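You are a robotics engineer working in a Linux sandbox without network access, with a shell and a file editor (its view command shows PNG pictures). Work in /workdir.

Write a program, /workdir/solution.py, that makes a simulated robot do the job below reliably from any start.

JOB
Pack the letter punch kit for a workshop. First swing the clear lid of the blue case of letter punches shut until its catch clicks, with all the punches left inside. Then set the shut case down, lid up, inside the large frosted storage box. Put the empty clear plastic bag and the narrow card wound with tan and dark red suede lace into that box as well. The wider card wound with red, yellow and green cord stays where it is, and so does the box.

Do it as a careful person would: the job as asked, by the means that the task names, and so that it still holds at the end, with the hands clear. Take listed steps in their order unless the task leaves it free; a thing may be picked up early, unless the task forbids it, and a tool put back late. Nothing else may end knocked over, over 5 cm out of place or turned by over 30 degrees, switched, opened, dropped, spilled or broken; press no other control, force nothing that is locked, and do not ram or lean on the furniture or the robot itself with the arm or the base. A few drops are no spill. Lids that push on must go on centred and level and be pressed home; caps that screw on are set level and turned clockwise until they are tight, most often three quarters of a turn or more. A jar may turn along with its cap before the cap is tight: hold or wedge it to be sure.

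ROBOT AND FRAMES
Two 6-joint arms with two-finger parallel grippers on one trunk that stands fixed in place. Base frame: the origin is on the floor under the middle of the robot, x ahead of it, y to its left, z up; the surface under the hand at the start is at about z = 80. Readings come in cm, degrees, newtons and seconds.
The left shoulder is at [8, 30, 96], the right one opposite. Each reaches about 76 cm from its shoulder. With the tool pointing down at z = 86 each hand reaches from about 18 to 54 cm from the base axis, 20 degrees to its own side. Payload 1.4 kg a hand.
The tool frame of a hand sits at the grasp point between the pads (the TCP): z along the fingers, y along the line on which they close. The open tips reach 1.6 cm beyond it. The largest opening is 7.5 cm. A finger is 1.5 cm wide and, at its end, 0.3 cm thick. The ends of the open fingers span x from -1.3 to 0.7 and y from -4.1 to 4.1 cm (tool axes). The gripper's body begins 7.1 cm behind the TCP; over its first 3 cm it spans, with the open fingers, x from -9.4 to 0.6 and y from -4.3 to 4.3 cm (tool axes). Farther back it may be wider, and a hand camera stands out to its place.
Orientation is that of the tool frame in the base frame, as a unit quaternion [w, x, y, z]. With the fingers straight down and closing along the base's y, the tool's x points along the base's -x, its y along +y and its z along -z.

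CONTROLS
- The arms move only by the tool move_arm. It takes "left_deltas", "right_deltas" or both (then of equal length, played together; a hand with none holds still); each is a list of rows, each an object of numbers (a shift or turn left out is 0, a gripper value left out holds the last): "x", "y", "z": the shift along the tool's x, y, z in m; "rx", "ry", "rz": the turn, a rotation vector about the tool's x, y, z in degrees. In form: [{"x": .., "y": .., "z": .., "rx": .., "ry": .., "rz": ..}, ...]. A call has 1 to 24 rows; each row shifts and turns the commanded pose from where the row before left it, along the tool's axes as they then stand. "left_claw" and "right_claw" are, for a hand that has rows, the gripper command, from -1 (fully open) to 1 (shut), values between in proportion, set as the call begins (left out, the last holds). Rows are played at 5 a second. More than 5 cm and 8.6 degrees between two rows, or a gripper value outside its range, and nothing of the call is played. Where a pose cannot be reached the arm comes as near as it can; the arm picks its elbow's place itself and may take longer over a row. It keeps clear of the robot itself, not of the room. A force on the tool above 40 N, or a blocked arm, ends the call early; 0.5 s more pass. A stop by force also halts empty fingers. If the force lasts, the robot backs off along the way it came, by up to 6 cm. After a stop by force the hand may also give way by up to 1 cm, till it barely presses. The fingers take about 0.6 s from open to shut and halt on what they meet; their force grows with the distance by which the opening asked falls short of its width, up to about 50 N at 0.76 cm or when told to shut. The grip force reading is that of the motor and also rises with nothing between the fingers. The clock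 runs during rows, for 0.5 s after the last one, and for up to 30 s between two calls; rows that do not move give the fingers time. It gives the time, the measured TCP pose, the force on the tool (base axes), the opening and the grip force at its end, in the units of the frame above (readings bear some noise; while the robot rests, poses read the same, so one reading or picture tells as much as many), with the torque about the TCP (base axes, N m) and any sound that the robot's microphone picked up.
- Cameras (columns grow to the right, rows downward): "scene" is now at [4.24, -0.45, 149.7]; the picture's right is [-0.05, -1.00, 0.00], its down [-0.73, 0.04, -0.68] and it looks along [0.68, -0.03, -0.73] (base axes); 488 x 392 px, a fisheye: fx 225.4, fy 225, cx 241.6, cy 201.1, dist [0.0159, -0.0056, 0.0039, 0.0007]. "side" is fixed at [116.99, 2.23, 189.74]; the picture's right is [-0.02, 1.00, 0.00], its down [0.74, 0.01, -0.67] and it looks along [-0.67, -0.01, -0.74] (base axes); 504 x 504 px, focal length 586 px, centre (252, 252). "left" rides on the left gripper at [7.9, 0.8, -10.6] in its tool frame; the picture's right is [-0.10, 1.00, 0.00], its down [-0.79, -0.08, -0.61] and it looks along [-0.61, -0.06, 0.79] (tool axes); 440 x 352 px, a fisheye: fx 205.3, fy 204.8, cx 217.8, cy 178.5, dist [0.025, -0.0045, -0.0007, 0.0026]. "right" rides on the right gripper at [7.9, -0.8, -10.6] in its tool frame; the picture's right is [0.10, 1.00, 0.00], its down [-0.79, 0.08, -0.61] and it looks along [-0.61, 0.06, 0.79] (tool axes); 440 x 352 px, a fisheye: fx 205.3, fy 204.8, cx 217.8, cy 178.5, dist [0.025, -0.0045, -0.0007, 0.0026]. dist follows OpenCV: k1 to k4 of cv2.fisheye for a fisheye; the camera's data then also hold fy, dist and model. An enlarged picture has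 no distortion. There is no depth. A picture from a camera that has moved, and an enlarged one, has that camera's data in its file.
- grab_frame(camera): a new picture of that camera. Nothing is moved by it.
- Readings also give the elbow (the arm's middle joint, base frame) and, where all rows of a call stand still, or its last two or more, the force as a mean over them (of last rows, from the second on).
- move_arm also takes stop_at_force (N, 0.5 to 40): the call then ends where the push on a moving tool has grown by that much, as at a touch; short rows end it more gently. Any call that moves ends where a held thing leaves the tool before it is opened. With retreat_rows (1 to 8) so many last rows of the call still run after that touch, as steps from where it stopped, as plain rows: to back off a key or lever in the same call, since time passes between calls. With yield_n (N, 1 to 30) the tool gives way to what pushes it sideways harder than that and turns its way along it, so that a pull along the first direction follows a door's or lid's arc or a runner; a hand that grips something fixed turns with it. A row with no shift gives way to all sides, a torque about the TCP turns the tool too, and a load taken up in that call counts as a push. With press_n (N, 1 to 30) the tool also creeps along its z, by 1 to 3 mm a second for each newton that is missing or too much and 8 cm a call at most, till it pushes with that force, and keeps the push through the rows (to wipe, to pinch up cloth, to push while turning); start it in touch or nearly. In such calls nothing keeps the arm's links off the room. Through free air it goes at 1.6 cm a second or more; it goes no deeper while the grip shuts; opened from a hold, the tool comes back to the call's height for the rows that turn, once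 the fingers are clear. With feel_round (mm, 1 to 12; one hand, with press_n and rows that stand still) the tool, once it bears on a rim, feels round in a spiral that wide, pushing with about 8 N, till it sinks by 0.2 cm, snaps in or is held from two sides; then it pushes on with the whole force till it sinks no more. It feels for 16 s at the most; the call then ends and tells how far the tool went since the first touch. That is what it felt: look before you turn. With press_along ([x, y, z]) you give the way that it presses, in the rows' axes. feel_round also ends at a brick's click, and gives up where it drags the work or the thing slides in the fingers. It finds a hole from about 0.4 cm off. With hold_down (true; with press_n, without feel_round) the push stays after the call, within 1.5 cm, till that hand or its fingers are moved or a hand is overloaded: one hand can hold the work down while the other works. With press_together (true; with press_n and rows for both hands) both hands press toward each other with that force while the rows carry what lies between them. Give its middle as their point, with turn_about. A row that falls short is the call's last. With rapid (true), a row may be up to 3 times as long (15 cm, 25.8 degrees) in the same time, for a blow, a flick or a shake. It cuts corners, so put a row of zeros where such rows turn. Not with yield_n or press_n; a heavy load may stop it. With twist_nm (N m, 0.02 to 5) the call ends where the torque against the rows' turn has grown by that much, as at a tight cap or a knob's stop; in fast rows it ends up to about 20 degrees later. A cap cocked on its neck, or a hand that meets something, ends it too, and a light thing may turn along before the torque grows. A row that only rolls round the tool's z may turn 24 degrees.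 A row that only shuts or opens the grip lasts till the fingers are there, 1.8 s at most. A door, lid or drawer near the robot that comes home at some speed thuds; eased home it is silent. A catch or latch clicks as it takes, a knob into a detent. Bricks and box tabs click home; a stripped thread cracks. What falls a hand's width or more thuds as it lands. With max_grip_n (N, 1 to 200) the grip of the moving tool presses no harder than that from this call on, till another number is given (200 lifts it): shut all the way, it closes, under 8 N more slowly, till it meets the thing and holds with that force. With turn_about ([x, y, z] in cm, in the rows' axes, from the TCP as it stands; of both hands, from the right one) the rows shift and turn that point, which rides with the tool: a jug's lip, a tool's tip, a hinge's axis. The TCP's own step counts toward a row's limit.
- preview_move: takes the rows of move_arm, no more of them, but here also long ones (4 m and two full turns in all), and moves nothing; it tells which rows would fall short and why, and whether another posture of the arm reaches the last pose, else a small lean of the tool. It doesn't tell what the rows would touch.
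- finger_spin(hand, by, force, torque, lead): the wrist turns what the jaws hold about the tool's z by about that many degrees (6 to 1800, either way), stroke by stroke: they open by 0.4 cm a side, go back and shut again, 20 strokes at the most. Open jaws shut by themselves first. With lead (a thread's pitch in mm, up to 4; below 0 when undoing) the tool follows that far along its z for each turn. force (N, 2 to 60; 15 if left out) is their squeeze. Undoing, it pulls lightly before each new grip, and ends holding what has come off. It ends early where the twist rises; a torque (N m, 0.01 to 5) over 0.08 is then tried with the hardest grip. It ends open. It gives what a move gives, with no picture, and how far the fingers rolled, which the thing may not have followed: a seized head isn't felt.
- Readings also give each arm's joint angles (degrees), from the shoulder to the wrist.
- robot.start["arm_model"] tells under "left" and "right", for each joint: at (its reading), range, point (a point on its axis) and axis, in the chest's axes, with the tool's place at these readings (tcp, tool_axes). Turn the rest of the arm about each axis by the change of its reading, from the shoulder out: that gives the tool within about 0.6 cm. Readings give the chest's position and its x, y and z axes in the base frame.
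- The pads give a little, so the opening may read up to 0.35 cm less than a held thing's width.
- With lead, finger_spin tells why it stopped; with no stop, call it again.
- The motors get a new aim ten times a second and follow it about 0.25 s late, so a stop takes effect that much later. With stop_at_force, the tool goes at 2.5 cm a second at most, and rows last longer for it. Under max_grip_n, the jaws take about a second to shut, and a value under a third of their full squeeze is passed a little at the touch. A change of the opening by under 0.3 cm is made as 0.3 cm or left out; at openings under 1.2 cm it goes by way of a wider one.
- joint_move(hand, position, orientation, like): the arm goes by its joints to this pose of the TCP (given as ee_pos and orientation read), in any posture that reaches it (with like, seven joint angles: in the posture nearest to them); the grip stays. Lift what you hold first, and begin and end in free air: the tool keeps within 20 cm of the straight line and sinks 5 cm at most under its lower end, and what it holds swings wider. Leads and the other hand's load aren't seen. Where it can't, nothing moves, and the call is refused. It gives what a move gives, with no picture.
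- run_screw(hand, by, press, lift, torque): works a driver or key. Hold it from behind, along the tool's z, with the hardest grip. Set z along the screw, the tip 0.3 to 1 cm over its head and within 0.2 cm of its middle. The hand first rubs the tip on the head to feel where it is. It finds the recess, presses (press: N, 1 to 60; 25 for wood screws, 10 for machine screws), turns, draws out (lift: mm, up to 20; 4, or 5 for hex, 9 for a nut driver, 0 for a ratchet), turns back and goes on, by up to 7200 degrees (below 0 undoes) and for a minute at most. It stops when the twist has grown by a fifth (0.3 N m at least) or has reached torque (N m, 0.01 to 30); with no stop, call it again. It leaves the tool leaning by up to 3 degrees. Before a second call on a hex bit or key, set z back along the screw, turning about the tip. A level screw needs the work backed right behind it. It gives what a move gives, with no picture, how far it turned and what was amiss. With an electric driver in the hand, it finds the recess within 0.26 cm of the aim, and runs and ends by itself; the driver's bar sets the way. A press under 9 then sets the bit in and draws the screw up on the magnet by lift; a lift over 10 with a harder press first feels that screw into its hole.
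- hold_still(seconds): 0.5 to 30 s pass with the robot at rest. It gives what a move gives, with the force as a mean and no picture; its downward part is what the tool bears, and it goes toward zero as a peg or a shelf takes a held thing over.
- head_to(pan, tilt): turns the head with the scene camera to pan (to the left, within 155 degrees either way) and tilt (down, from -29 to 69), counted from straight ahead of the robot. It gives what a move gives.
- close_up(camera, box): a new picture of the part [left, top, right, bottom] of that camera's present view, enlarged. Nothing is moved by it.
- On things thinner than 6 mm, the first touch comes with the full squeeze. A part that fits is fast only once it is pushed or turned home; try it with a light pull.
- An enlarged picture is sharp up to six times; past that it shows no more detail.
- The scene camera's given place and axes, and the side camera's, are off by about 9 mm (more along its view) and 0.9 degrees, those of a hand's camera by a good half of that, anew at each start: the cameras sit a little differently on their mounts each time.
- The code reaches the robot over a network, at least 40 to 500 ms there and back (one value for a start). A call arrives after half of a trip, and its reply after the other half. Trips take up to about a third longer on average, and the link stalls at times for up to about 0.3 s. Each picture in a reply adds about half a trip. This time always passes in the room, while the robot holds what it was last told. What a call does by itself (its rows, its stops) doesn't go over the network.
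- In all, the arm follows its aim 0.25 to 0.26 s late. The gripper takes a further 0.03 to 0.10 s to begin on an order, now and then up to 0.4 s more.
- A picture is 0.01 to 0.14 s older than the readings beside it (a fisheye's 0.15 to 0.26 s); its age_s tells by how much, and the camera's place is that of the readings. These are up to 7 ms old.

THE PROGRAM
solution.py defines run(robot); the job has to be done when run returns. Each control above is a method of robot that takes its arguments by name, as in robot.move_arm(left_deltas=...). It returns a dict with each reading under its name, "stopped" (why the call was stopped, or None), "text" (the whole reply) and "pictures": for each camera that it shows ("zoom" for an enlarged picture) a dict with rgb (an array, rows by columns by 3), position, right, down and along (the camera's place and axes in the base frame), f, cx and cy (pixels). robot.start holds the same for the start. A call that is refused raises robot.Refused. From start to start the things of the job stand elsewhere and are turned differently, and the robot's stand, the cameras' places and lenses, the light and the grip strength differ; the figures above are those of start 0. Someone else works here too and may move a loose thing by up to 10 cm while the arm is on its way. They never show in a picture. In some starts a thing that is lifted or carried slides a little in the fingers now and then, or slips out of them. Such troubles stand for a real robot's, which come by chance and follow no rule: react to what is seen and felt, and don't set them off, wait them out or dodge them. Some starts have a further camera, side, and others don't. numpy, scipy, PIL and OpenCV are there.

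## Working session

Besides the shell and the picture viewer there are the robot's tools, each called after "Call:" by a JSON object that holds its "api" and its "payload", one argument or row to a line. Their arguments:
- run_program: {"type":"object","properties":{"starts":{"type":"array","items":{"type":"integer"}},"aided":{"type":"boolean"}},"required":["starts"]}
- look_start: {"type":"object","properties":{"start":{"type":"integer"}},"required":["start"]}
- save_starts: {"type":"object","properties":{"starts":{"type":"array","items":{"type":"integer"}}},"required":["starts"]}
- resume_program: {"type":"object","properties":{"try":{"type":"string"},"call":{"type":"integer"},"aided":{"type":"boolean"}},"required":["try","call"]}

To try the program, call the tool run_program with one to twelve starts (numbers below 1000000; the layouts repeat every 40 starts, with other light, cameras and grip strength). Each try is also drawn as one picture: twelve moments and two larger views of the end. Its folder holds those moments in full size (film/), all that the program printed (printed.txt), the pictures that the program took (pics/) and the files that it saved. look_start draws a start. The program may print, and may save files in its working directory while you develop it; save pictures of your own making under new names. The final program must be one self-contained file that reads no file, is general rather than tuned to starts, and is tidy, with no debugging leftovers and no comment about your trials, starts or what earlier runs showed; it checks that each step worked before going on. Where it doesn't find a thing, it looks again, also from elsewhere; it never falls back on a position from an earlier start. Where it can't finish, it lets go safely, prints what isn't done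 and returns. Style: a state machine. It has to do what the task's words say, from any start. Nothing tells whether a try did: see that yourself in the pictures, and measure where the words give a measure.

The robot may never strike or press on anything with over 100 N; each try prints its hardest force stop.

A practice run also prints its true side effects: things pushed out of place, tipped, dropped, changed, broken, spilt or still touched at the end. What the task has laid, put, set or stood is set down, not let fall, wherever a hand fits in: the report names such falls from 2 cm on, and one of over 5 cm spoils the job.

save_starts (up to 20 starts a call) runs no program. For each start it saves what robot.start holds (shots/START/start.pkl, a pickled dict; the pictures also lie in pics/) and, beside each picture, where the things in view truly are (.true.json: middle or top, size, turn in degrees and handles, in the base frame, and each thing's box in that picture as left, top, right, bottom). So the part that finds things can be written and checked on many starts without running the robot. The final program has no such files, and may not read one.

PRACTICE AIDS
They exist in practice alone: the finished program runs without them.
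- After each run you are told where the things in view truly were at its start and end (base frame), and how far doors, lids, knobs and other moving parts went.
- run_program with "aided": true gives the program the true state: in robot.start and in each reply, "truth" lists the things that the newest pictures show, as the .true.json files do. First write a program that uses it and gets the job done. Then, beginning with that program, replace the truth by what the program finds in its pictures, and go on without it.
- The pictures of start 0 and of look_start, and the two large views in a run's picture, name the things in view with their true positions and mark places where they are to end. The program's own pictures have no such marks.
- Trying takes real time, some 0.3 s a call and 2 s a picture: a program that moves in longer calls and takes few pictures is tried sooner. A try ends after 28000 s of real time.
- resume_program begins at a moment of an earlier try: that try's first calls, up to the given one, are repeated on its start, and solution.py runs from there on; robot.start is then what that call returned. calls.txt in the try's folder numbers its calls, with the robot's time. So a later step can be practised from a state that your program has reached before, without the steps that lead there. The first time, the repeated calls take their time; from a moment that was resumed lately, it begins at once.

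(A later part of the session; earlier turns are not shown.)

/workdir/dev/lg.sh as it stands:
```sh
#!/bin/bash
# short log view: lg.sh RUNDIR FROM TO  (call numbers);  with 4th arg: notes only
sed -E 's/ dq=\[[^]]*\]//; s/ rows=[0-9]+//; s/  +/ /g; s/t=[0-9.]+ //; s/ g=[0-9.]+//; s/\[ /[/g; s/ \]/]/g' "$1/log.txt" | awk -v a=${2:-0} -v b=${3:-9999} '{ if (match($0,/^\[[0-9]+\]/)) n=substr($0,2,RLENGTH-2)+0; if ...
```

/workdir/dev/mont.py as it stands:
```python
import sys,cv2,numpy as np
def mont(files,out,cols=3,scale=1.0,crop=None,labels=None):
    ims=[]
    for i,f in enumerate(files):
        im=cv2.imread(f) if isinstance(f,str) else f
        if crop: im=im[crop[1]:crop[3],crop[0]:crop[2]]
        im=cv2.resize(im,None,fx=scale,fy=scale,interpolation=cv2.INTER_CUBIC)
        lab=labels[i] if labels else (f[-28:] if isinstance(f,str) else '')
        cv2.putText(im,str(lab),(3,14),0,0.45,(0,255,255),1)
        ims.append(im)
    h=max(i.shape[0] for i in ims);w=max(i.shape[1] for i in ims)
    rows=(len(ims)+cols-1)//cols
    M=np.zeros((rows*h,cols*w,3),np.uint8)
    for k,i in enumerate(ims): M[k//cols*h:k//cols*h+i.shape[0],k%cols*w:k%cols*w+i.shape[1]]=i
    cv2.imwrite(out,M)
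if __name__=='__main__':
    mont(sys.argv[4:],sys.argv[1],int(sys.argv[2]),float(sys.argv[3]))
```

Call:
{"api": "run_program", "payload": {
  "starts": [111,92,100,101,102,103,104,105,107,108,109,110],
  "aided": true
}}

```text
start 111: the program ran to its end; ended at 631 s after 318 calls; force stops 0; side effects: none; picture: runs/020_start111/film.png
truly, at the start (base frame, cm): punch case lid middle [44.1, 5.0, 85.7], turned to 105.0 degrees (shut 0.0, open 105.0); letter punch case middle [37.3, 5.0, 81.4], turned -90.0 degrees; frosted storage box top [38.0, -23.5, 80.3], turned -102.0 degrees; clear cord bag middle [37.5, 24.0, 81.2]; frosted storage box middle [38.0, -23.5, 85.2], turned -102.0 degrees; suede lace card middle [39.0, 43.8, 81.2], turned -159.0 degrees; letter punch middle [39.5, 12.5, 82.6], turned -90.0 degrees; letter punch middle [37.5, 12.5, 82.6], turned -90.0 degrees; letter punch middle [35.5, 12.5, 82.6], turned -90.0 degrees; letter punch middle [39.5, 11.0, 82.6], turned -90.0 degrees; letter punch middle [37.5, 11.0, 82.6], turned -90.0 degrees; letter punch middle [35.5, 11.0, 82.6], turned -90.0 degrees; letter punch middle [39.5, 9.5, 82.6], turned -90.0 degrees; letter punch middle [37.5, 9.5, 82.6], turned -90.0 degrees; letter punch middle [35.5, 9.5, 82.6], turned -90.0 degrees; letter punch middle [39.5, 8.0, 82.6], turned -90.0 degrees
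truly, at the end (base frame, cm): punch case lid middle [37.3, -30.1, 85.1], turned to -0.0 degrees (shut 0.0, open 105.0); letter punch case middle [37.1, -30.1, 81.8], turned -102.0 degrees; frosted storage box top [38.0, -23.5, 80.3], turned -102.0 degrees; clear cord bag middle [43.0, -16.1, 81.2]; frosted storage box middle [38.0, -23.5, 85.2], turned -102.0 degrees; suede lace card middle [40.9, -14.2, 81.9], turned -17.0 degrees; letter punch middle [33.8, -37.2, 83.0], turned -102.0 degrees; letter punch middle [34.1, -35.7, 83.0], turned -101.0 degrees; letter punch middle [35.8, -37.6, 83.0], turned -102.0 degrees; letter punch middle [34.4, -34.2, 83.0], turned -102.0 degrees; letter punch middle [36.1, -36.1, 83.0], turned -102.0 degrees; letter punch middle [37.7, -38.0, 83.0], turned -102.0 degrees
truly, parts that move: punch case lid turns from 0 (shut) to 105 (open) degrees: 105 at the start, -0 to 105 on the way, -0 at the end; coil winder crank turns from 0 (shut) to 360 (open) degrees: 0 at the start, 0 to 0 on the way, 0 at the end; ultrasonic cleaner start key slides from 0 (shut) to 2 (open) mm: -0 at the start, -0 to -0 on the way, -0 at the end; spray bottle trigger turns from 0 (shut) to 20 (open) degrees: -0 at the start, -0 to -0 on the way, -0 at the end; copper wire reel turns from 0 (shut) to 360 (open) degrees: 0 at the start, 0 to 0 on the way, 0 at the end
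The kit is packed.

start 92: the program ran to its end; ended at 562 s after 289 calls; force stops 0; side effects: none; picture: runs/020_start92/film.png
truly, at the start (base frame, cm): punch case lid middle [49.1, 0.0, 85.7], turned to 105.0 degrees (shut 0.0, open 105.0); letter punch case middle [42.3, 0.0, 81.4], turned -90.0 degrees; frosted storage box top [39.7, -29.2, 80.3], turned 88.0 degrees; clear cord bag middle [42.5, 19.0, 81.2]; frosted storage box middle [39.7, -29.2, 85.2], turned 88.0 degrees; suede lace card middle [47.8, 36.0, 81.2], turned -115.0 degrees; letter punch middle [40.5, -7.5, 82.6], turned -90.0 degrees; letter punch middle [42.5, -7.5, 82.6], turned -90.0 degrees; letter punch middle [40.5, 7.5, 82.6], turned -90.0 degrees; letter punch middle [42.5, 7.5, 82.6], turned -90.0 degrees; letter punch middle [44.5, -7.5, 82.6], turned -90.0 degrees; letter punch middle [44.5, 7.5, 82.6], turned -90.0 degrees; letter punch middle [40.5, -6.0, 82.6], turned -90.0 degrees; letter punch middle [42.5, -6.0, 82.6], turned -90.0 degrees; letter punch middle [40.5, 6.0, 82.6], turned -90.0 degrees; letter punch middle [42.5, 6.0, 82.6], turned -90.0 degrees
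truly, at the end (base frame, cm): punch case lid middle [38.6, -22.9, 85.1], turned to -0.0 degrees (shut 0.0, open 105.0); letter punch case middle [38.4, -22.9, 81.8], turned -92.0 degrees; frosted storage box top [39.7, -29.2, 80.3], turned 88.0 degrees; clear cord bag middle [40.7, -38.5, 80.8]; frosted storage box middle [39.7, -29.2, 85.2], turned 88.0 degrees; suede lace card middle [40.3, -38.1, 81.9], turned 177.0 degrees; letter punch middle [36.4, -30.5, 83.0], turned -92.0 degrees; letter punch middle [36.4, -28.9, 83.0], turned -92.0 degrees; letter punch middle [38.4, -30.5, 83.0], turned -92.0 degrees; letter punch middle [36.4, -27.4, 83.0], turned -93.0 degrees; letter punch middle [38.4, -29.0, 83.0], turned -92.0 degrees; letter punch middle [36.5, -26.0, 83.0], turned -92.0 degrees
truly, parts that move: punch case lid turns from 0 (shut) to 105 (open) degrees: 105 at the start, -0 to 105 on the way, -0 at the end; spray bottle trigger turns from 0 (shut) to 20 (open) degrees: -0 at the start, -0 to -0 on the way, -0 at the end; ultrasonic cleaner start key slides from 0 (shut) to 2 (open) mm: -0 at the start, -0 to -0 on the way, -0 at the end
The kit is packed.

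start 100: the program ran to its end; ended at 426 s after 223 calls; force stops 0; side effects: none; picture: runs/020_start100/film.png
truly, at the start (base frame, cm): punch case lid middle [54.1, -10.0, 85.7], turned to 105.0 degrees (shut 0.0, open 105.0); letter punch case middle [47.3, -10.0, 81.4], turned -90.0 degrees; frosted storage box top [45.4, -47.5, 80.3], turned 74.0 degrees; clear cord bag middle [47.5, 9.0, 81.2]; frosted storage box middle [45.4, -47.5, 85.2], turned 74.0 degrees; suede lace card middle [40.9, 33.6, 81.2], turned -180.0 degrees; letter punch middle [45.5, -17.5, 82.6], turned -90.0 degrees; letter punch middle [45.5, -16.0, 82.6], turned -90.0 degrees; letter punch middle [47.5, -17.5, 82.6], turned -90.0 degrees; letter punch middle [45.5, -14.5, 82.6], turned -90.0 degrees; letter punch middle [47.5, -16.0, 82.6], turned -90.0 degrees; letter punch middle [45.5, -13.0, 82.6], turned -90.0 degrees; letter punch middle [49.5, -17.5, 82.6], turned -90.0 degrees; letter punch middle [47.5, -14.5, 82.6], turned -90.0 degrees; letter punch middle [49.5, -16.0, 82.6], turned -90.0 degrees; letter punch middle [45.5, -11.5, 82.6], turned -90.0 degrees
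truly, at the end (base frame, cm): punch case lid middle [47.2, -41.5, 85.1], turned to -0.0 degrees (shut 0.0, open 105.0); letter punch case middle [47.0, -41.4, 81.8], turned -106.0 degrees; frosted storage box top [45.4, -47.5, 80.3], turned 74.0 degrees; clear cord bag middle [43.9, -56.6, 80.9]; frosted storage box middle [45.4, -47.5, 85.2], turned 74.0 degrees; suede lace card middle [43.2, -55.8, 81.9], turned -18.0 degrees; letter punch middle [43.1, -48.1, 83.0], turned -107.0 degrees; letter punch middle [43.5, -46.7, 83.0], turned -107.0 degrees; letter punch middle [44.0, -45.3, 83.0], turned -106.0 degrees; letter punch middle [45.0, -48.7, 83.0], turned -106.0 degrees
truly, parts that move: punch case lid turns from 0 (shut) to 105 (open) degrees: 105 at the start, -0 to 105 on the way, -0 at the end; coil winder crank turns from 0 (shut) to 360 (open) degrees: 0 at the start, 0 to 0 on the way, 0 at the end; copper wire reel turns from 0 (shut) to 360 (open) degrees: 0 at the start, 0 to 0 on the way, 0 at the end; spray bottle trigger turns from 0 (shut) to 20 (open) degrees: -0 at the start, -0 to -0 on the way, -0 at the end; ultrasonic cleaner start key slides from 0 (shut) to 2 (open) mm: -0 at the start, -0 to -0 on the way, -0 at the end
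The kit is packed.

start 101: the program ran to its end; ended at 700 s after 332 calls; force stops 0; side effects: none; picture: runs/020_start101/film.png
truly, at the start (base frame, cm): punch case lid middle [54.1, 5.0, 85.7], turned to 105.0 degrees (shut 0.0, open 105.0); letter punch case middle [47.3, 5.0, 81.4], turned -90.0 degrees; frosted storage box top [49.3, -28.9, 80.3], turned -101.0 degrees; clear cord bag middle [47.5, 24.0, 81.2]; frosted storage box middle [49.3, -28.9, 85.2], turned -101.0 degrees; suede lace card middle [42.5, 35.2, 81.2], turned -88.0 degrees; letter punch middle [45.5, 12.5, 82.6], turned -90.0 degrees; letter punch middle [47.5, 12.5, 82.6], turned -90.0 degrees; letter punch middle [45.5, 11.0, 82.6], turned -90.0 degrees; letter punch middle [49.5, 12.5, 82.6], turned -90.0 degrees; letter punch middle [47.5, 11.0, 82.6], turned -90.0 degrees; letter punch middle [45.5, 9.5, 82.6], turned -90.0 degrees; letter punch middle [49.5, 11.0, 82.6], turned -90.0 degrees; letter punch middle [47.5, 9.5, 82.6], turned -90.0 degrees; letter punch middle [49.5, 9.5, 82.6], turned -90.0 degrees; letter punch middle [45.5, 8.0, 82.6], turned -90.0 degrees
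truly, at the end (base frame, cm): punch case lid middle [51.4, -23.1, 85.1], turned to -0.0 degrees (shut 0.0, open 105.0); letter punch case middle [51.2, -23.1, 81.8], turned -102.0 degrees; frosted storage box top [49.3, -28.9, 80.3], turned -101.0 degrees; clear cord bag middle [43.2, -37.2, 81.1]; frosted storage box middle [49.3, -28.9, 85.2], turned -101.0 degrees; suede lace card middle [46.7, -38.1, 81.9], turned 164.0 degrees
truly, parts that move: punch case lid turns from 0 (shut) to 105 (open) degrees: 105 at the start, -0 to 105 on the way, -0 at the end; coil winder crank turns from 0 (shut) to 360 (open) degrees: 0 at the start, 0 to 0 on the way, 0 at the end; copper wire reel turns from 0 (shut) to 360 (open) degrees: 0 at the start, 0 to 0 on the way, 0 at the end
The kit is packed.

start 102: the program ran to its end; ended at 563 s after 263 calls; force stops 0; side effects: none; picture: runs/020_start102/film.png
truly, at the start (base frame, cm): punch case lid middle [49.1, -15.0, 85.7], turned to 105.0 degrees (shut 0.0, open 105.0); letter punch case middle [42.3, -15.0, 81.4], turned -90.0 degrees; frosted storage box top [39.5, -51.9, 80.3], turned 102.0 degrees; clear cord bag middle [42.5, 4.0, 81.2]; frosted storage box middle [39.5, -51.9, 85.2], turned 102.0 degrees; suede lace card middle [47.3, 22.2, 81.2], turned -61.0 degrees; letter punch middle [42.5, -22.5, 82.6], turned -90.0 degrees; letter punch middle [44.5, -22.5, 82.6], turned -90.0 degrees; letter punch middle [44.5, -21.0, 82.6], turned -90.0 degrees; letter punch middle [40.5, -15.0, 82.6], turned -90.0 degrees; letter punch middle [44.5, -18.0, 82.6], turned -90.0 degrees; letter punch middle [40.5, -13.5, 82.6], turned -90.0 degrees; letter punch middle [44.5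, -15.0, 82.6], turned -90.0 degrees; letter punch middle [40.5, -12.0, 82.6], turned -90.0 degrees; letter punch middle [42.5, -12.0, 82.6], turned -90.0 degrees; letter punch middle [44.5, -13.5, 82.6], turned -90.0 degrees
truly, at the end (base frame, cm): punch case lid middle [42.1, -58.8, 85.1], turned to -0.0 degrees (shut 0.0, open 105.0); letter punch case middle [42.2, -58.7, 81.8], turned 103.0 degrees; frosted storage box top [39.5, -51.9, 80.3], turned 102.0 degrees; clear cord bag middle [34.3, -45.3, 81.4]; frosted storage box middle [39.5, -51.9, 85.2], turned 102.0 degrees; suede lace card middle [37.8, -43.1, 81.8], turned 16.0 degrees; letter punch middle [38.4, -51.8, 83.0], turned 103.0 degrees; letter punch middle [38.8, -53.2, 83.0], turned 102.0 degrees; letter punch middle [39.1, -54.7, 83.0], turned 100.0 degrees; letter punch middle [39.4, -56.3, 83.0], turned 102.0 degrees; letter punch middle [39.7, -57.7, 83.0], turned 102.0 degrees; letter punch middle [40.1, -59.2, 83.0], turned 103.0 degrees; letter punch middle [40.4, -51.3, 83.0], turned 103.0 degrees; letter punch middle [40.7, -52.8, 83.0], turned 103.0 degrees; letter punch middle [41.0, -54.3, 83.0], turned 103.0 degrees; letter punch middle [40.4, -60.7, 83.0], turned 103.0 degrees
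truly, parts that move: punch case lid turns from 0 (shut) to 105 (open) degrees: 105 at the start, -0 to 105 on the way, -0 at the end; coil winder crank turns from 0 (shut) to 360 (open) degrees: 0 at the start, 0 to 0 on the way, 0 at the end; copper wire reel turns from 0 (shut) to 360 (open) degrees: 0 at the start, 0 to 0 on the way, 0 at the end; spray bottle trigger turns from 0 (shut) to 20 (open) degrees: -0 at the start, -0 to -0 on the way, -0 at the end
The kit is packed.

start 103: the program ran to its end; ended at 766 s after 365 calls; force stops 0; side effects: none; picture: runs/020_start103/film.png
truly, at the start (base frame, cm): punch case lid middle [49.1, 10.0, 85.7], turned to 105.0 degrees (shut 0.0, open 105.0); letter punch case middle [42.3, 10.0, 81.4], turned -90.0 degrees; frosted storage box top [37.2, -17.5, 80.3], turned 94.0 degrees; clear cord bag middle [42.5, 29.0, 81.2]; frosted storage box middle [37.2, -17.5, 85.2], turned 94.0 degrees; suede lace card middle [46.8, 52.7, 81.2], turned 156.0 degrees; letter punch middle [40.5, 17.5, 82.6], turned -90.0 degrees; letter punch middle [42.5, 17.5, 82.6], turned -90.0 degrees; letter punch middle [44.5, 17.5, 82.6], turned -90.0 degrees; letter punch middle [40.5, 16.0, 82.6], turned -90.0 degrees; letter punch middle [42.5, 16.0, 82.6], turned -90.0 degrees; letter punch middle [44.5, 16.0, 82.6], turned -90.0 degrees; letter punch middle [40.5, 14.5, 82.6], turned -90.0 degrees; letter punch middle [42.5, 14.5, 82.6], turned -90.0 degrees; letter punch middle [44.5, 14.5, 82.6], turned -90.0 degrees; letter punch middle [40.5, 13.0, 82.6], turned -90.0 degrees
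truly, at the end (base frame, cm): punch case lid middle [37.6, -10.9, 85.1], turned to -0.0 degrees (shut 0.0, open 105.0); letter punch case middle [37.8, -10.8, 81.8], turned 93.0 degrees; frosted storage box top [37.2, -17.5, 80.3], turned 94.0 degrees; clear cord bag middle [34.8, -24.6, 81.7]; frosted storage box middle [37.2, -17.5, 85.2], turned 94.0 degrees; suede lace card middle [38.3, -27.5, 81.6], turned -178.0 degrees
truly, parts that move: punch case lid turns from 0 (shut) to 105 (open) degrees: 105 at the start, -0 to 105 on the way, -0 at the end; coil winder crank turns from 0 (shut) to 360 (open) degrees: 0 at the start, 0 to 0 on the way, 0 at the end; copper wire reel turns from 0 (shut) to 360 (open) degrees: 0 at the start, 0 to 0 on the way, 0 at the end; spray bottle trigger turns from 0 (shut) to 20 (open) degrees: -0 at the start, -0 to -0 on the way, -0 at the end; ultrasonic cleaner lid turns from 0 (shut) to 98 (open) degrees: -0 at the start, -0 to -0 on the way, -0 at the end
The kit is packed.

start 104: the program ran to its end; ended at 608 s after 287 calls; force stops 0; side effects: none; picture: runs/020_start104/film.png
truly, at the start (base frame, cm): punch case lid middle [49.1, 5.0, 85.7], turned to 105.0 degrees (shut 0.0, open 105.0); letter punch case middle [42.3, 5.0, 81.4], turned -90.0 degrees; frosted storage box top [39.0, -28.8, 80.3], turned 71.0 degrees; clear cord bag middle [42.5, 24.0, 81.2]; frosted storage box middle [39.0, -28.8, 85.2], turned 71.0 degrees; suede lace card middle [45.8, 43.9, 81.2], turned -146.0 degrees; letter punch middle [40.5, 12.5, 82.6], turned -90.0 degrees; letter punch middle [42.5, 12.5, 82.6], turned -90.0 degrees; letter punch middle [44.5, 12.5, 82.6], turned -90.0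 degrees; letter punch middle [40.5, 11.0, 82.6], turned -90.0 degrees; letter punch middle [42.5, 11.0, 82.6], turned -90.0 degrees; letter punch middle [44.5, 11.0, 82.6], turned -90.0 degrees; letter punch middle [40.5, 9.5, 82.6], turned -90.0 degrees; letter punch middle [42.5, 9.5, 82.6], turned -90.0 degrees; letter punch middle [44.5, 9.5, 82.6], turned -90.0 degrees; letter punch middle [40.5, 8.0, 82.6], turned -90.0 degrees
truly, at the end (base frame, cm): punch case lid middle [37.6, -35.6, 85.1], turned to -0.0 degrees (shut 0.0, open 105.0); letter punch case middle [37.8, -35.6, 81.8], turned 71.0 degrees; frosted storage box top [39.0, -28.8, 80.3], turned 71.0 degrees; clear cord bag middle [40.5, -22.9, 80.8]; frosted storage box middle [39.0, -28.8, 85.2], turned 71.0 degrees; suede lace card middle [42.1, -19.7, 81.7], turned -22.0 degrees; letter punch middle [33.3, -42.1, 83.0], turned 71.0 degrees; letter punch middle [33.8, -40.6, 83.0], turned 71.0 degrees; letter punch middle [35.2, -42.7, 83.0], turned 71.0 degrees; letter punch middle [34.2, -39.2, 83.0], turned 71.0 degrees; letter punch middle [34.7, -37.8, 83.0], turned 71.0 degrees; letter punch middle [37.1, -43.4, 83.0], turned 71.0 degrees; letter punch middle [37.6, -41.9, 83.0], turned 71.0 degrees; letter punch middle [35.2, -36.4, 83.0], turned 71.0 degrees; letter punch middle [35.7, -34.9, 83.0], turned 71.0 degrees; letter punch middle [36.2, -33.5, 83.0], turned 71.0 degrees
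truly, parts that move: punch case lid turns from 0 (shut) to 105 (open) degrees: 105 at the start, -0 to 105 on the way, -0 at the end; coil winder crank turns from 0 (shut) to 360 (open) degrees: 0 at the start, 0 to 0 on the way, 0 at the end; copper wire reel turns from 0 (shut) to 360 (open) degrees: 0 at the start, 0 to 0 on the way, 0 at the end; spray bottle trigger turns from 0 (shut) to 20 (open) degrees: -0 at the start, -0 to -0 on the way, -0 at the end; ultrasonic cleaner start key slides from 0 (shut) to 2 (open) mm: -0 at the start, -0 to -0 on the way, -0 at the end
The kit is packed.

start 105: the program ran to its end; ended at 602 s after 249 calls; force stops 0; side effects: none; picture: runs/020_start105/film.png
truly, at the start (base frame, cm): punch case lid middle [49.1, 10.0, 85.7], turned to 105.0 degrees (shut 0.0, open 105.0); letter punch case middle [42.3, 10.0, 81.4], turned -90.0 degrees; frosted storage box top [42.5, -27.1, 80.3], turned 103.0 degrees; clear cord bag middle [42.5, 29.0, 81.2]; frosted storage box middle [42.5, -27.1, 85.2], turned 103.0 degrees; suede lace card middle [47.3, 50.3, 81.2], turned 50.0 degrees; letter punch middle [40.5, 17.5, 82.6], turned -90.0 degrees; letter punch middle [42.5, 17.5, 82.6], turned -90.0 degrees; letter punch middle [44.5, 17.5, 82.6], turned -90.0 degrees; letter punch middle [40.5, 16.0, 82.6], turned -90.0 degrees; letter punch middle [42.5, 16.0, 82.6], turned -90.0 degrees; letter punch middle [44.5, 16.0, 82.6], turned -90.0 degrees; letter punch middle [40.5, 14.5, 82.6], turned -90.0 degrees; letter punch middle [42.5, 14.5, 82.6], turned -90.0 degrees; letter punch middle [44.5, 14.5, 82.6], turned -90.0 degrees; letter punch middle [40.5, 13.0, 82.6], turned -90.0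 degrees
truly, at the end (base frame, cm): punch case lid middle [43.9, -33.6, 85.1], turned to -0.0 degrees (shut 0.0, open 105.0); letter punch case middle [44.0, -33.6, 81.8], turned 103.0 degrees; frosted storage box top [42.5, -27.1, 80.3], turned 103.0 degrees; clear cord bag middle [44.6, -17.5, 81.1]; frosted storage box middle [42.5, -27.1, 85.2], turned 103.0 degrees; suede lace card middle [40.8, -18.5, 81.7], turned 10.0 degrees; letter punch middle [43.6, -41.4, 83.0], turned 103.0 degrees; letter punch middle [43.3, -39.9, 83.0], turned 103.0 degrees; letter punch middle [42.9, -38.5, 83.0], turned 103.0 degrees
truly, parts that move: punch case lid turns from 0 (shut) to 105 (open) degrees: 105 at the start, -0 to 105 on the way, -0 at the end; coil winder crank turns from 0 (shut) to 360 (open) degrees: 0 at the start, 0 to 0 on the way, 0 at the end; copper wire reel turns from 0 (shut) to 360 (open) degrees: 0 at the start, 0 to 0 on the way, 0 at the end; punch guide turns from 0 (shut) to 100 (open) degrees: -0 at the start, -0 to -0 on the way, -0 at the end; spray bottle trigger turns from 0 (shut) to 20 (open) degrees: -0 at the start, -0 to -0 on the way, -0 at the end; ultrasonic cleaner start key slides from 0 (shut) to 2 (open) mm: -0 at the start, -0 to -0 on the way, -0 at the end
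The kit is packed.

start 107: the program ran to its end; ended at 468 s after 246 calls; force stops 0; side effects: none; picture: runs/020_start107/film.png
truly, at the start (base frame, cm): punch case lid middle [49.1, 5.0, 85.7], turned to 105.0 degrees (shut 0.0, open 105.0); letter punch case middle [42.3, 5.0, 81.4], turned -90.0 degrees; frosted storage box top [40.6, -32.1, 80.3], turned -105.0 degrees; clear cord bag middle [42.5, 24.0, 81.2]; frosted storage box middle [40.6, -32.1, 85.2], turned -105.0 degrees; suede lace card middle [44.3, 46.1, 81.2], turned 115.0 degrees; letter punch middle [40.5, 12.5, 82.6], turned -90.0 degrees; letter punch middle [42.5, 12.5, 82.6], turned -90.0 degrees; letter punch middle [44.5, 12.5, 82.6], turned -90.0 degrees; letter punch middle [40.5, 11.0, 82.6], turned -90.0 degrees; letter punch middle [42.5, 11.0, 82.6], turned -90.0 degrees; letter punch middle [44.5, 11.0, 82.6], turned -90.0 degrees; letter punch middle [40.5, 9.5, 82.6], turned -90.0 degrees; letter punch middle [42.5, 9.5, 82.6], turned -90.0 degrees; letter punch middle [44.5, 9.5, 82.6], turned -90.0 degrees; letter punch middle [40.5, 8.0, 82.6], turned -90.0 degrees
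truly, at the end (base frame, cm): punch case lid middle [39.9, -38.3, 85.1], turned to -0.0 degrees (shut 0.0, open 105.0); letter punch case middle [40.0, -38.3, 81.8], turned 76.0 degrees; frosted storage box top [40.6, -32.1, 80.3], turned -105.0 degrees; clear cord bag middle [40.1, -22.0, 80.8]; frosted storage box middle [40.6, -32.1, 85.2], turned -105.0 degrees; suede lace card middle [42.0, -22.7, 81.8], turned -22.0 degrees; letter punch middle [36.1, -45.1, 83.0], turned 76.0 degrees; letter punch middle [36.5, -43.6, 83.0], turned 76.0 degrees; letter punch middle [36.9, -42.2, 83.0], turned 77.0 degrees; letter punch middle [38.1, -45.5, 83.0], turned 77.0 degrees; letter punch middle [38.4, -44.1, 83.0], turned 76.0 degrees; letter punch middle [38.8, -42.6, 83.0], turned 77.0 degrees; letter punch middle [40.1, -46.0, 83.0], turned 77.0 degrees
truly, parts that move: punch case lid turns from 0 (shut) to 105 (open) degrees: 105 at the start, -0 to 105 on the way, -0 at the end; coil winder crank turns from 0 (shut) to 360 (open) degrees: 0 at the start, 0 to 0 on the way, 0 at the end; copper wire reel turns from 0 (shut) to 360 (open) degrees: 0 at the start, 0 to 0 on the way, 0 at the end; spray bottle trigger turns from 0 (shut) to 20 (open) degrees: -0 at the start, -0 to -0 on the way, -0 at the end
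The kit is packed.

start 108: the program ran to its end; ended at 461 s after 240 calls; force stops 0; side effects: none; picture: runs/020_start108/film.png
truly, at the start (base frame, cm): punch case lid middle [49.1, -15.0, 85.7], turned to 105.0 degrees (shut 0.0, open 105.0); letter punch case middle [42.3, -15.0, 81.4], turned -90.0 degrees; frosted storage box top [40.5, -53.9, 80.3], turned -72.0 degrees; clear cord bag middle [42.5, 4.0, 81.2]; frosted storage box middle [40.5, -53.9, 85.2], turned -72.0 degrees; suede lace card middle [48.3, 20.7, 81.2], turned 85.0 degrees; letter punch middle [40.5, -22.5, 82.6], turned -90.0 degrees; letter punch middle [42.5, -22.5, 82.6], turned -90.0 degrees; letter punch middle [40.5, -21.0, 82.6], turned -90.0 degrees; letter punch middle [42.5, -21.0, 82.6], turned -90.0 degrees; letter punch middle [44.5, -21.0, 82.6], turned -90.0 degrees; letter punch middle [40.5, -19.5, 82.6], turned -90.0 degrees; letter punch middle [42.5, -19.5, 82.6], turned -90.0 degrees; letter punch middle [44.5, -19.5, 82.6], turned -90.0 degrees; letter punch middle [40.5, -18.0, 82.6], turned -90.0 degrees; letter punch middle [42.5, -18.0, 82.6], turned -90.0 degrees
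truly, at the end (base frame, cm): punch case lid middle [38.5, -47.7, 85.1], turned to -0.0 degrees (shut 0.0, open 105.0); letter punch case middle [38.7, -47.6, 81.8], turned 107.0 degrees; frosted storage box top [40.5, -53.9, 80.3], turned -72.0 degrees; clear cord bag middle [42.8, -62.5, 80.8]; frosted storage box middle [40.5, -53.9, 85.2], turned -72.0 degrees; suede lace card middle [42.4, -62.6, 81.9], turned -170.0 degrees; letter punch middle [35.2, -43.9, 83.0], turned 107.0 degrees; letter punch middle [35.7, -45.4, 83.0], turned 107.0 degrees; letter punch middle [34.8, -42.5, 83.0], turned 107.0 degrees; letter punch middle [36.1, -46.8, 83.0], turned 107.0 degrees; letter punch middle [34.3, -41.1, 83.0], turned 107.0 degrees; letter punch middle [36.6, -48.2, 83.0], turned 107.0 degrees; letter punch middle [37.0, -49.7, 83.0], turned 107.0 degrees; letter punch middle [37.4, -51.1, 83.0], turned 107.0 degrees; letter punch middle [37.9, -52.5, 83.0], turned 107.0 degrees; letter punch middle [38.3, -54.0, 83.0], turned 107.0 degrees
truly, parts that move: punch case lid turns from 0 (shut) to 105 (open) degrees: 105 at the start, -0 to 105 on the way, -0 at the end; coil winder crank turns from 0 (shut) to 360 (open) degrees: 0 at the start, 0 to 0 on the way, 0 at the end; copper wire reel turns from 0 (shut) to 360 (open) degrees: 0 at the start, 0 to 0 on the way, 0 at the end; punch guide turns from 0 (shut) to 100 (open) degrees: -0 at the start, -0 to -0 on the way, -0 at the end; spray bottle trigger turns from 0 (shut) to 20 (open) degrees: -0 at the start, -0 to -0 on the way, -0 at the end
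The kit is packed.

start 109: the simulator could not run this start; take another

start 110: the program ran to its end; ended at 397 s after 212 calls; force stops 0; side effects: none; picture: runs/020_start110/film.png
truly, at the start (base frame, cm): punch case lid middle [54.1, 0.0, 85.7], turned to 105.0 degrees (shut 0.0, open 105.0); letter punch case middle [47.3, 0.0, 81.4], turned -90.0 degrees; frosted storage box top [45.2, -38.2, 80.3], turned -83.0 degrees; clear cord bag middle [47.5, 19.0, 81.2]; frosted storage box middle [45.2, -38.2, 85.2], turned -83.0 degrees; suede lace card middle [50.1, 43.1, 81.2], turned 21.0 degrees; letter punch middle [45.5, 7.5, 82.6], turned -90.0 degrees; letter punch middle [45.5, -7.5, 82.6], turned -90.0 degrees; letter punch middle [47.5, 7.5, 82.6], turned -90.0 degrees; letter punch middle [47.5, -7.5, 82.6], turned -90.0 degrees; letter punch middle [49.5, 7.5, 82.6], turned -90.0 degrees; letter punch middle [45.5, 6.0, 82.6], turned -90.0 degrees; letter punch middle [49.5, -7.5, 82.6], turned -90.0 degrees; letter punch middle [45.5, -6.0, 82.6], turned -90.0 degrees; letter punch middle [47.5, 6.0, 82.6], turned -90.0 degrees; letter punch middle [47.5, -6.0, 82.6], turned -90.0 degrees
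truly, at the end (base frame, cm): punch case lid middle [47.5, -44.1, 85.1], turned to -0.0 degrees (shut 0.0, open 105.0); letter punch case middle [47.7, -44.1, 81.8], turned 97.0 degrees; frosted storage box top [45.2, -38.2, 80.3], turned -83.0 degrees; clear cord bag middle [44.1, -30.3, 81.6]; frosted storage box middle [45.2, -38.2, 85.2], turned -83.0 degrees; suede lace card middle [50.1, 43.1, 81.2], turned 21.0 degrees; letter punch middle [45.8, -47.3, 83.0], turned 97.0 degrees; letter punch middle [46.0, -48.8, 83.0], turned 97.0 degrees; letter punch middle [45.7, -45.8, 83.0], turned 97.0 degrees; letter punch middle [46.2, -50.3, 83.0], turned 97.0 degrees; letter punch middle [45.5, -44.3, 83.0], turned 97.0 degrees; letter punch middle [46.4, -51.8, 83.0], turned 97.0 degrees; letter punch middle [45.3, -42.9, 83.0], turned 97.0 degrees; letter punch middle [45.1, -41.3, 83.0], turned 97.0 degrees; letter punch middle [44.9, -39.9, 83.0], turned 97.0 degrees
truly, parts that move: punch case lid turns from 0 (shut) to 105 (open) degrees: 105 at the start, -0 to 105 on the way, -0 at the end; coil winder crank turns from 0 (shut) to 360 (open) degrees: 0 at the start, 0 to 0 on the way, 0 at the end; copper wire reel turns from 0 (shut) to 360 (open) degrees: 0 at the start, 0 to 0 on the way, 0 at the end
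Not done: the bag was not seen in the box; the card was not seen in the box
```

```bash
cd /workdir; W=170 dev/lg.sh runs/020_start110 130 230 n; grep -h -E "> (film|bag)" runs/020_start*/log.txt | grep -B1 film | grep -v '^--' | paste - - | awk '{print $3, "film", $10}' | tr '\n' ';'
```

```text
 > set down [0.06 0.01 0.22]
== RELEASE
== SURVEY
[140] TRUTH BAG [[43.8, 0.0, 81.6], 85.1]
 > box 0.85 <44.58 -38.03 83.48 y6.8>
 > case 0.43 <47.93 -44.35 80.30 y-23.1> 0.74 <47.42 -46.41 80.30 y-174.4> 0.69
 > card 0.70 <51.41 44.20 80.00 y15.2>
 > bag 0.89 <46.11 -0.41 80.00 y0.0>
 > film 0.01 <46.14 -35.58 80.30 y0.0>
 > plan bag 1.69 1.69
== SIGHT_BOX
 > hand box 0.89 <45.61 -38.47 80.18 y8.2>
== APPROACH bag right src [46.1 -0.4 80.] 0 tgt [45.9 -31.4 80.3] 7 box tilt 30
 > hand bag 0.77 <44.36 1.45 80.00 y0.0>
== ALIGN
 > align 5.00 -0.07 [0.07 -0.12 0.03] [0.34 0.18 -0.04]
== GRASP
 > grasped [0.31 0.5 2.38]
== LIFT
== CARRY
[167] TRUTH BAG [[44.0, -30.1, 98.8], 102.1]
 > box moved 0.73 0.52 <46.53 -39.62 79.55 y7.3>
== SET_DOWN
 > set down [0.14 -0.01 0.08]
== RELEASE
== SURVEY
[179] TRUTH BAG [[44.1, -30.3, 81.6], 84.3]
 > box 0.52 <48.00 -39.57 79.37 y7.2>
 > box 0.34 <24.22 -49.56 79.33 y-1.0>
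 > box 0.50 <24.78 -21.76 76.54 y0.1>
 > box 0.42 <38.04 -32.27 80.92 y-83.5>
== SEARCH
 > box 0.79 <44.69 -37.87 82.84 y6.9>
 > case 0.42 <47.60 -43.86 80.30 y-22.8> 0.74 <47.02 -46.01 80.30 y-174.7> 0.69
 > card 0.72 <51.33 44.11 80.00 y16.1>
 > bag 0.55 <26.06 -29.57 80.00 y0.0>
 > bag near 0.20 <47.47 11.23 80.00 y0.0>
 > bag 0.50 <52.90 -54.70 80.00 y0.0>
 > bag near 0.22 <47.18 12.73 80.00 y0.0>
 > bag 0.55 <26.69 -31.98 80.00 y0.0>
 > bag near 0.18 <47.04 13.60 80.00 y0.0>
 > bag 0.49 <65.64 43.17 80.00 y0.0>
 > bag near 0.20 <46.70 -9.87 80.00 y0.0>
 > bag 0.54 <66.74 43.73 80.00 y0.0>
 > bag near 0.25 <46.17 2.30 80.00 y0.0>
 > bag 0.44 <64.39 -27.51 80.00 y0.0>
 > bag near 0.29 <49.24 10.91 80.00 y0.0>
 > bag 0.64 <50.17 -19.51 80.00 y0.0>
 > bag near 0.15 <48.73 -0.99 80.00 y0.0>
== GIVE_UP
0.56 film 0.08;0.56 film 0.07;0.56 film 0.14;0.80 film 0.00;0.62 film 0.08;0.62 film 0.08;0.63 film 0.13;0.57 film 0.22;0.57 film 0.22;0.57 film 0.22;0.83 film 0.00;0.78 film 0.01;0.61 film 0.12;0.60 film 0.11;0.61 film 0.12;0.61 film 0.18;0.82 film 0.01;0.62 film 0.19;0.62 film 0.20;0.62 film 0.20;0.62 film 0.28;0.84 film 0.01;0.56 film 0.18;0.57 film 0.17;0.57 film 0.32;0.87 film 0.01;0.57 film 0.15;0.57 film 0.15;0.57 film 0.28;0.56 film 0.16;0.57 film 0.17;0.56 film 0.20;0.89 film 0.01;0.91 film 0.00;0.54 film 0.20;0.55 film 0.20;0.55 film 0.20;0.54 film 0.28;0.59 film 0.13;0.58 film 0.13;0.58 film 0.14;
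```

```bash
cd /workdir; ls runs/020_start110/*.pkl | sed 's/.*\///' | tr '\n' ' '; cat dev/pm.py; cat dev/load.py; grep -h "> box [0-9]" runs/020_start*/log.txt | awk '{print $3}' | sort | tr '\n' ' '
```

```text
p005_left.pkl p006_left.pkl p011_right.pkl p012_right.pkl p014_scene.pkl p015_scene.pkl p016_scene.pkl p017_scene.pkl p022_left.pkl p023_left.pkl p038_scene.pkl p039_scene.pkl p040_scene.pkl p041_scene.pkl p046_right.pkl p050_right.pkl p051_right.pkl p052_right.pkl p055_right.pkl p058_right.pkl p061_right.pkl p064_right.pkl p067_right.pkl p079_scene.pkl p098_scene.pkl p099_scene.pkl p100_scene.pkl p101_scene.pkl p102_scene.pkl p104_scene.pkl p105_scene.pkl p106_scene.pkl p107_scene.pkl p109_scene.pkl p114_left.pkl p140_scene.pkl p141_scene.pkl p142_scene.pkl p143_scene.pkl p144_scene.pkl p149_right.pkl p152_right.pkl p167_scene.pkl p179_scene.pkl p180_scene.pkl p181_scene.pkl p182_scene.pkl p183_scene.pkl p185_scene.pkl p186_scene.pkl p187_scene.pkl p188_scene.pkl p190_scene.pkl p192_scene.pkl p197_left.pkl p200_left.pkl p206_right.pkl p209_right.pkl import sys,pickle,glob
from mont import mont
fs=sys.argv[4:]
mont([pickle.load(open(f,'rb'))['pic']['rgb'][:,:,::-1].copy() for f in fs],sys.argv[1],int(sys.argv[2]),float(sys.argv[3]),labels=[f.split('runs/')[-1][:-4] for f in fs])
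import pickle,glob,json,os,time
_D=os.path.dirname(os.path.abspath(__file__))
for _f in sorted(glob.glob(_D+'/src/*.py')): exec(compile(open(_f).read(),_f,'exec'))
def truths(s):
    T={}
    for f in glob.glob(f'{_D}/../shots/{s%40}/pics/*.true.json'):
        for t in json.load(open(f))['things']:
            if t['name']!='letter punch' and 'top' not in t: T[t['name']]=t
    return T
def bench_from(T):
    c=T['letter punch case'];b=T['frosted storage box'];k=T['suede lace card'];g=T['clear cord bag']
    case=Pose.flat(*c['centre'][:2],c['foot_top_z'][0],c['yaw']+90); case=case@Pose.flat(0.2,0,0,0)
    return Bench(Pose.flat(*b['centre'][:2],80,wrap(b['yaw']+90,180)),{CASE:case,BAG:Pose.flat(*g['centre'][:2],80,0),CARD:Pose.flat(*k['centre'][:2],k['foot_top_z'][0],k['yaw'])},T['punch case lid']['now'])
class FakeRobot:
    def __init__(s,n): s.start=pickle.load(open(f'{_D}/../shots/{n}/start.pkl','rb'))
def P(f):
    d=pickle.load(open(f,'rb')); p=Picture.read(d['pic']); p.d=d; p.name=f.split('runs/')[-1][:-4]
    p.T={t['name']:t for t in d['truth'] or [] if t['name']!='letter punch' and 'top' not in t}
    if d['cam'] in('left','right'):
        r=d['read'];w,x,y,z=r[d['cam']+'_orientation'];p.tool=Pose(np.array(r[d['cam']+'_ee_pos']),Rotation.from_quat([x,y,z,w]).as_matrix())
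    return p
def G(pat): return sorted(glob.glob(_D+'/../runs/'+pat))
def draw(p,pts,col=(0,255,0),im=None,s=1):
    if im is None: im=cv2.resize(np.clip(p.rgb,0,255).astype(np.uint8)[:,:,::-1],None,fx=s,fy=s,interpolation=cv2.INTER_CUBIC)
    for u in p.project(np.reshape(pts,(-1,3))):
        if np.isfinite(u).all(): cv2.circle(im,tuple(int(v) for v in ((u+.5)*s-.5)*16),8,col,-1,cv2.LINE_AA,4)
    return im
from mont import mont
def calib(d):
    out={}
    for f in glob.glob(d+'/p00[68]_*cal.pkl'):
        p=P(f);p.camera=p.tool.inverse()@p.camera
        out[p.d['cam']]=fit_edges(p,Pose(np.zeros(3)),FINGER_EDGES,warmth,(0.9,0.5,0.25,0.15),(0.4,0.4,0.4,0.6,0.6,0.6))[0]
    return out
def fixcam(p,C):
    p.camera=p.tool@C[p.d['cam']].inverse()@p.tool.inverse()@p.camera
def mounts(d):
    out={}
    for side,n in (('left',0),('right',0)):
        p=P(sorted(glob.glob(f'{d}/p*_{side}*.pkl'))[1]);m=p.tool.inverse()@p.camera;p.camera=m
        C,a=fit_edges(p,Pose(np.zeros(3)),FINGER_EDGES,warmth,(0.9,0.5,0.25,0.15),(0.4,0.4,0.4,0.6,0.6,0.6))
        out[side]=C.inverse()@m;out[side+'C']=(C,a)
    return out
MNT={}
def H(f):
    d=os.path.dirname(f)
    if d not in MNT: MNT[d]=mounts(d)
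    p=P(f);p.camera=p.tool@MNT[d][p.d['cam']];return p
def tcase(T):
    c=T['letter punch case'];return Pose.flat(*c['centre'][:2],c['centre'][2]-1.4,c['yaw']+90)@Pose.flat(0.2,0,0,0)
NOTES=[]
def note(*a): NOTES.append(a)
0.25 0.33 0.33 0.33 0.33 0.33 0.34 0.34 0.34 0.34 0.35 0.41 0.42 0.42 0.43 0.50 0.52 0.56 0.62 0.63 0.65 0.65 0.65 0.65 0.66 0.66 0.66 0.66 0.71 0.71 0.72 0.76 0.76 0.78 0.79 0.80 0.80 0.81 0.81 0.81 0.81 0.81 0.81 0.81 0.81 0.81 0.81 0.81 0.82 0.82 0.83 0.84 0.84 0.84 0.84 0.84 0.84 0.85 0.85 0.85 0.85 0.85 0.85 0.85 0.85 0.85 0.86 0.86 0.87 0.87 0.88 0.88 0.88 0.88 0.88 0.88 0.89 0.89 0.89 0.92 0.93 0.93 0.93 0.93 0.94 0.94 0.94 0.94 0.94 0.96 0.96 0.96 0.99 0.99 0.99 0.99 0.99 1.01 1.02 1.02 1.02 1.02 1.02 1.03 1.03 1.03 
```

```bash
cd /workdir/dev; python3 pm.py view/a.png 3 1.0 ../runs/020_start110/p14{0,1}_scene.pkl ../runs/020_start110/p167_scene.pkl ../runs/020_start110/p1{79,80,86}_scene.pkl; for d in ../runs/020_start*; do echo $d $(grep -h "> box [0-9]" $d/log.txt | awk '{print $3}'); done
```

```text
../runs/020_start100 0.81 0.82 0.82 0.81 0.81 0.78
../runs/020_start101 0.85 0.85 0.84 0.66 0.66 0.34 0.25 0.66 0.66 0.34 0.33 0.65 0.65 0.35 0.33 0.65 0.65 0.33 0.33 0.63 0.62 0.34 0.33
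../runs/020_start102 0.94 0.94 0.94 0.93 0.88 0.88 0.86
../runs/020_start103 0.99 0.99 0.99 0.89 0.88 0.89 0.84 0.84 0.84 0.81
../runs/020_start104 1.03 1.03 0.85 0.85 0.85 0.85 0.85 0.81
../runs/020_start105 1.01 1.02 0.96 0.96 0.94 0.94 0.87
../runs/020_start107 1.03 1.02 0.88 0.88 0.86 0.85 0.83
../runs/020_start108 0.71 0.93 0.76 0.96 0.99 0.71 0.99 0.72 0.89
../runs/020_start110 0.87 0.88 0.56 0.42 0.41 0.43 0.84 0.85 0.52 0.34 0.50 0.42 0.79
../runs/020_start111 1.02 1.02 1.02 0.81 0.81 0.80 0.81 0.80 0.76
../runs/020_start92 0.92 0.93 0.93 0.84 0.81 0.81 0.81
```

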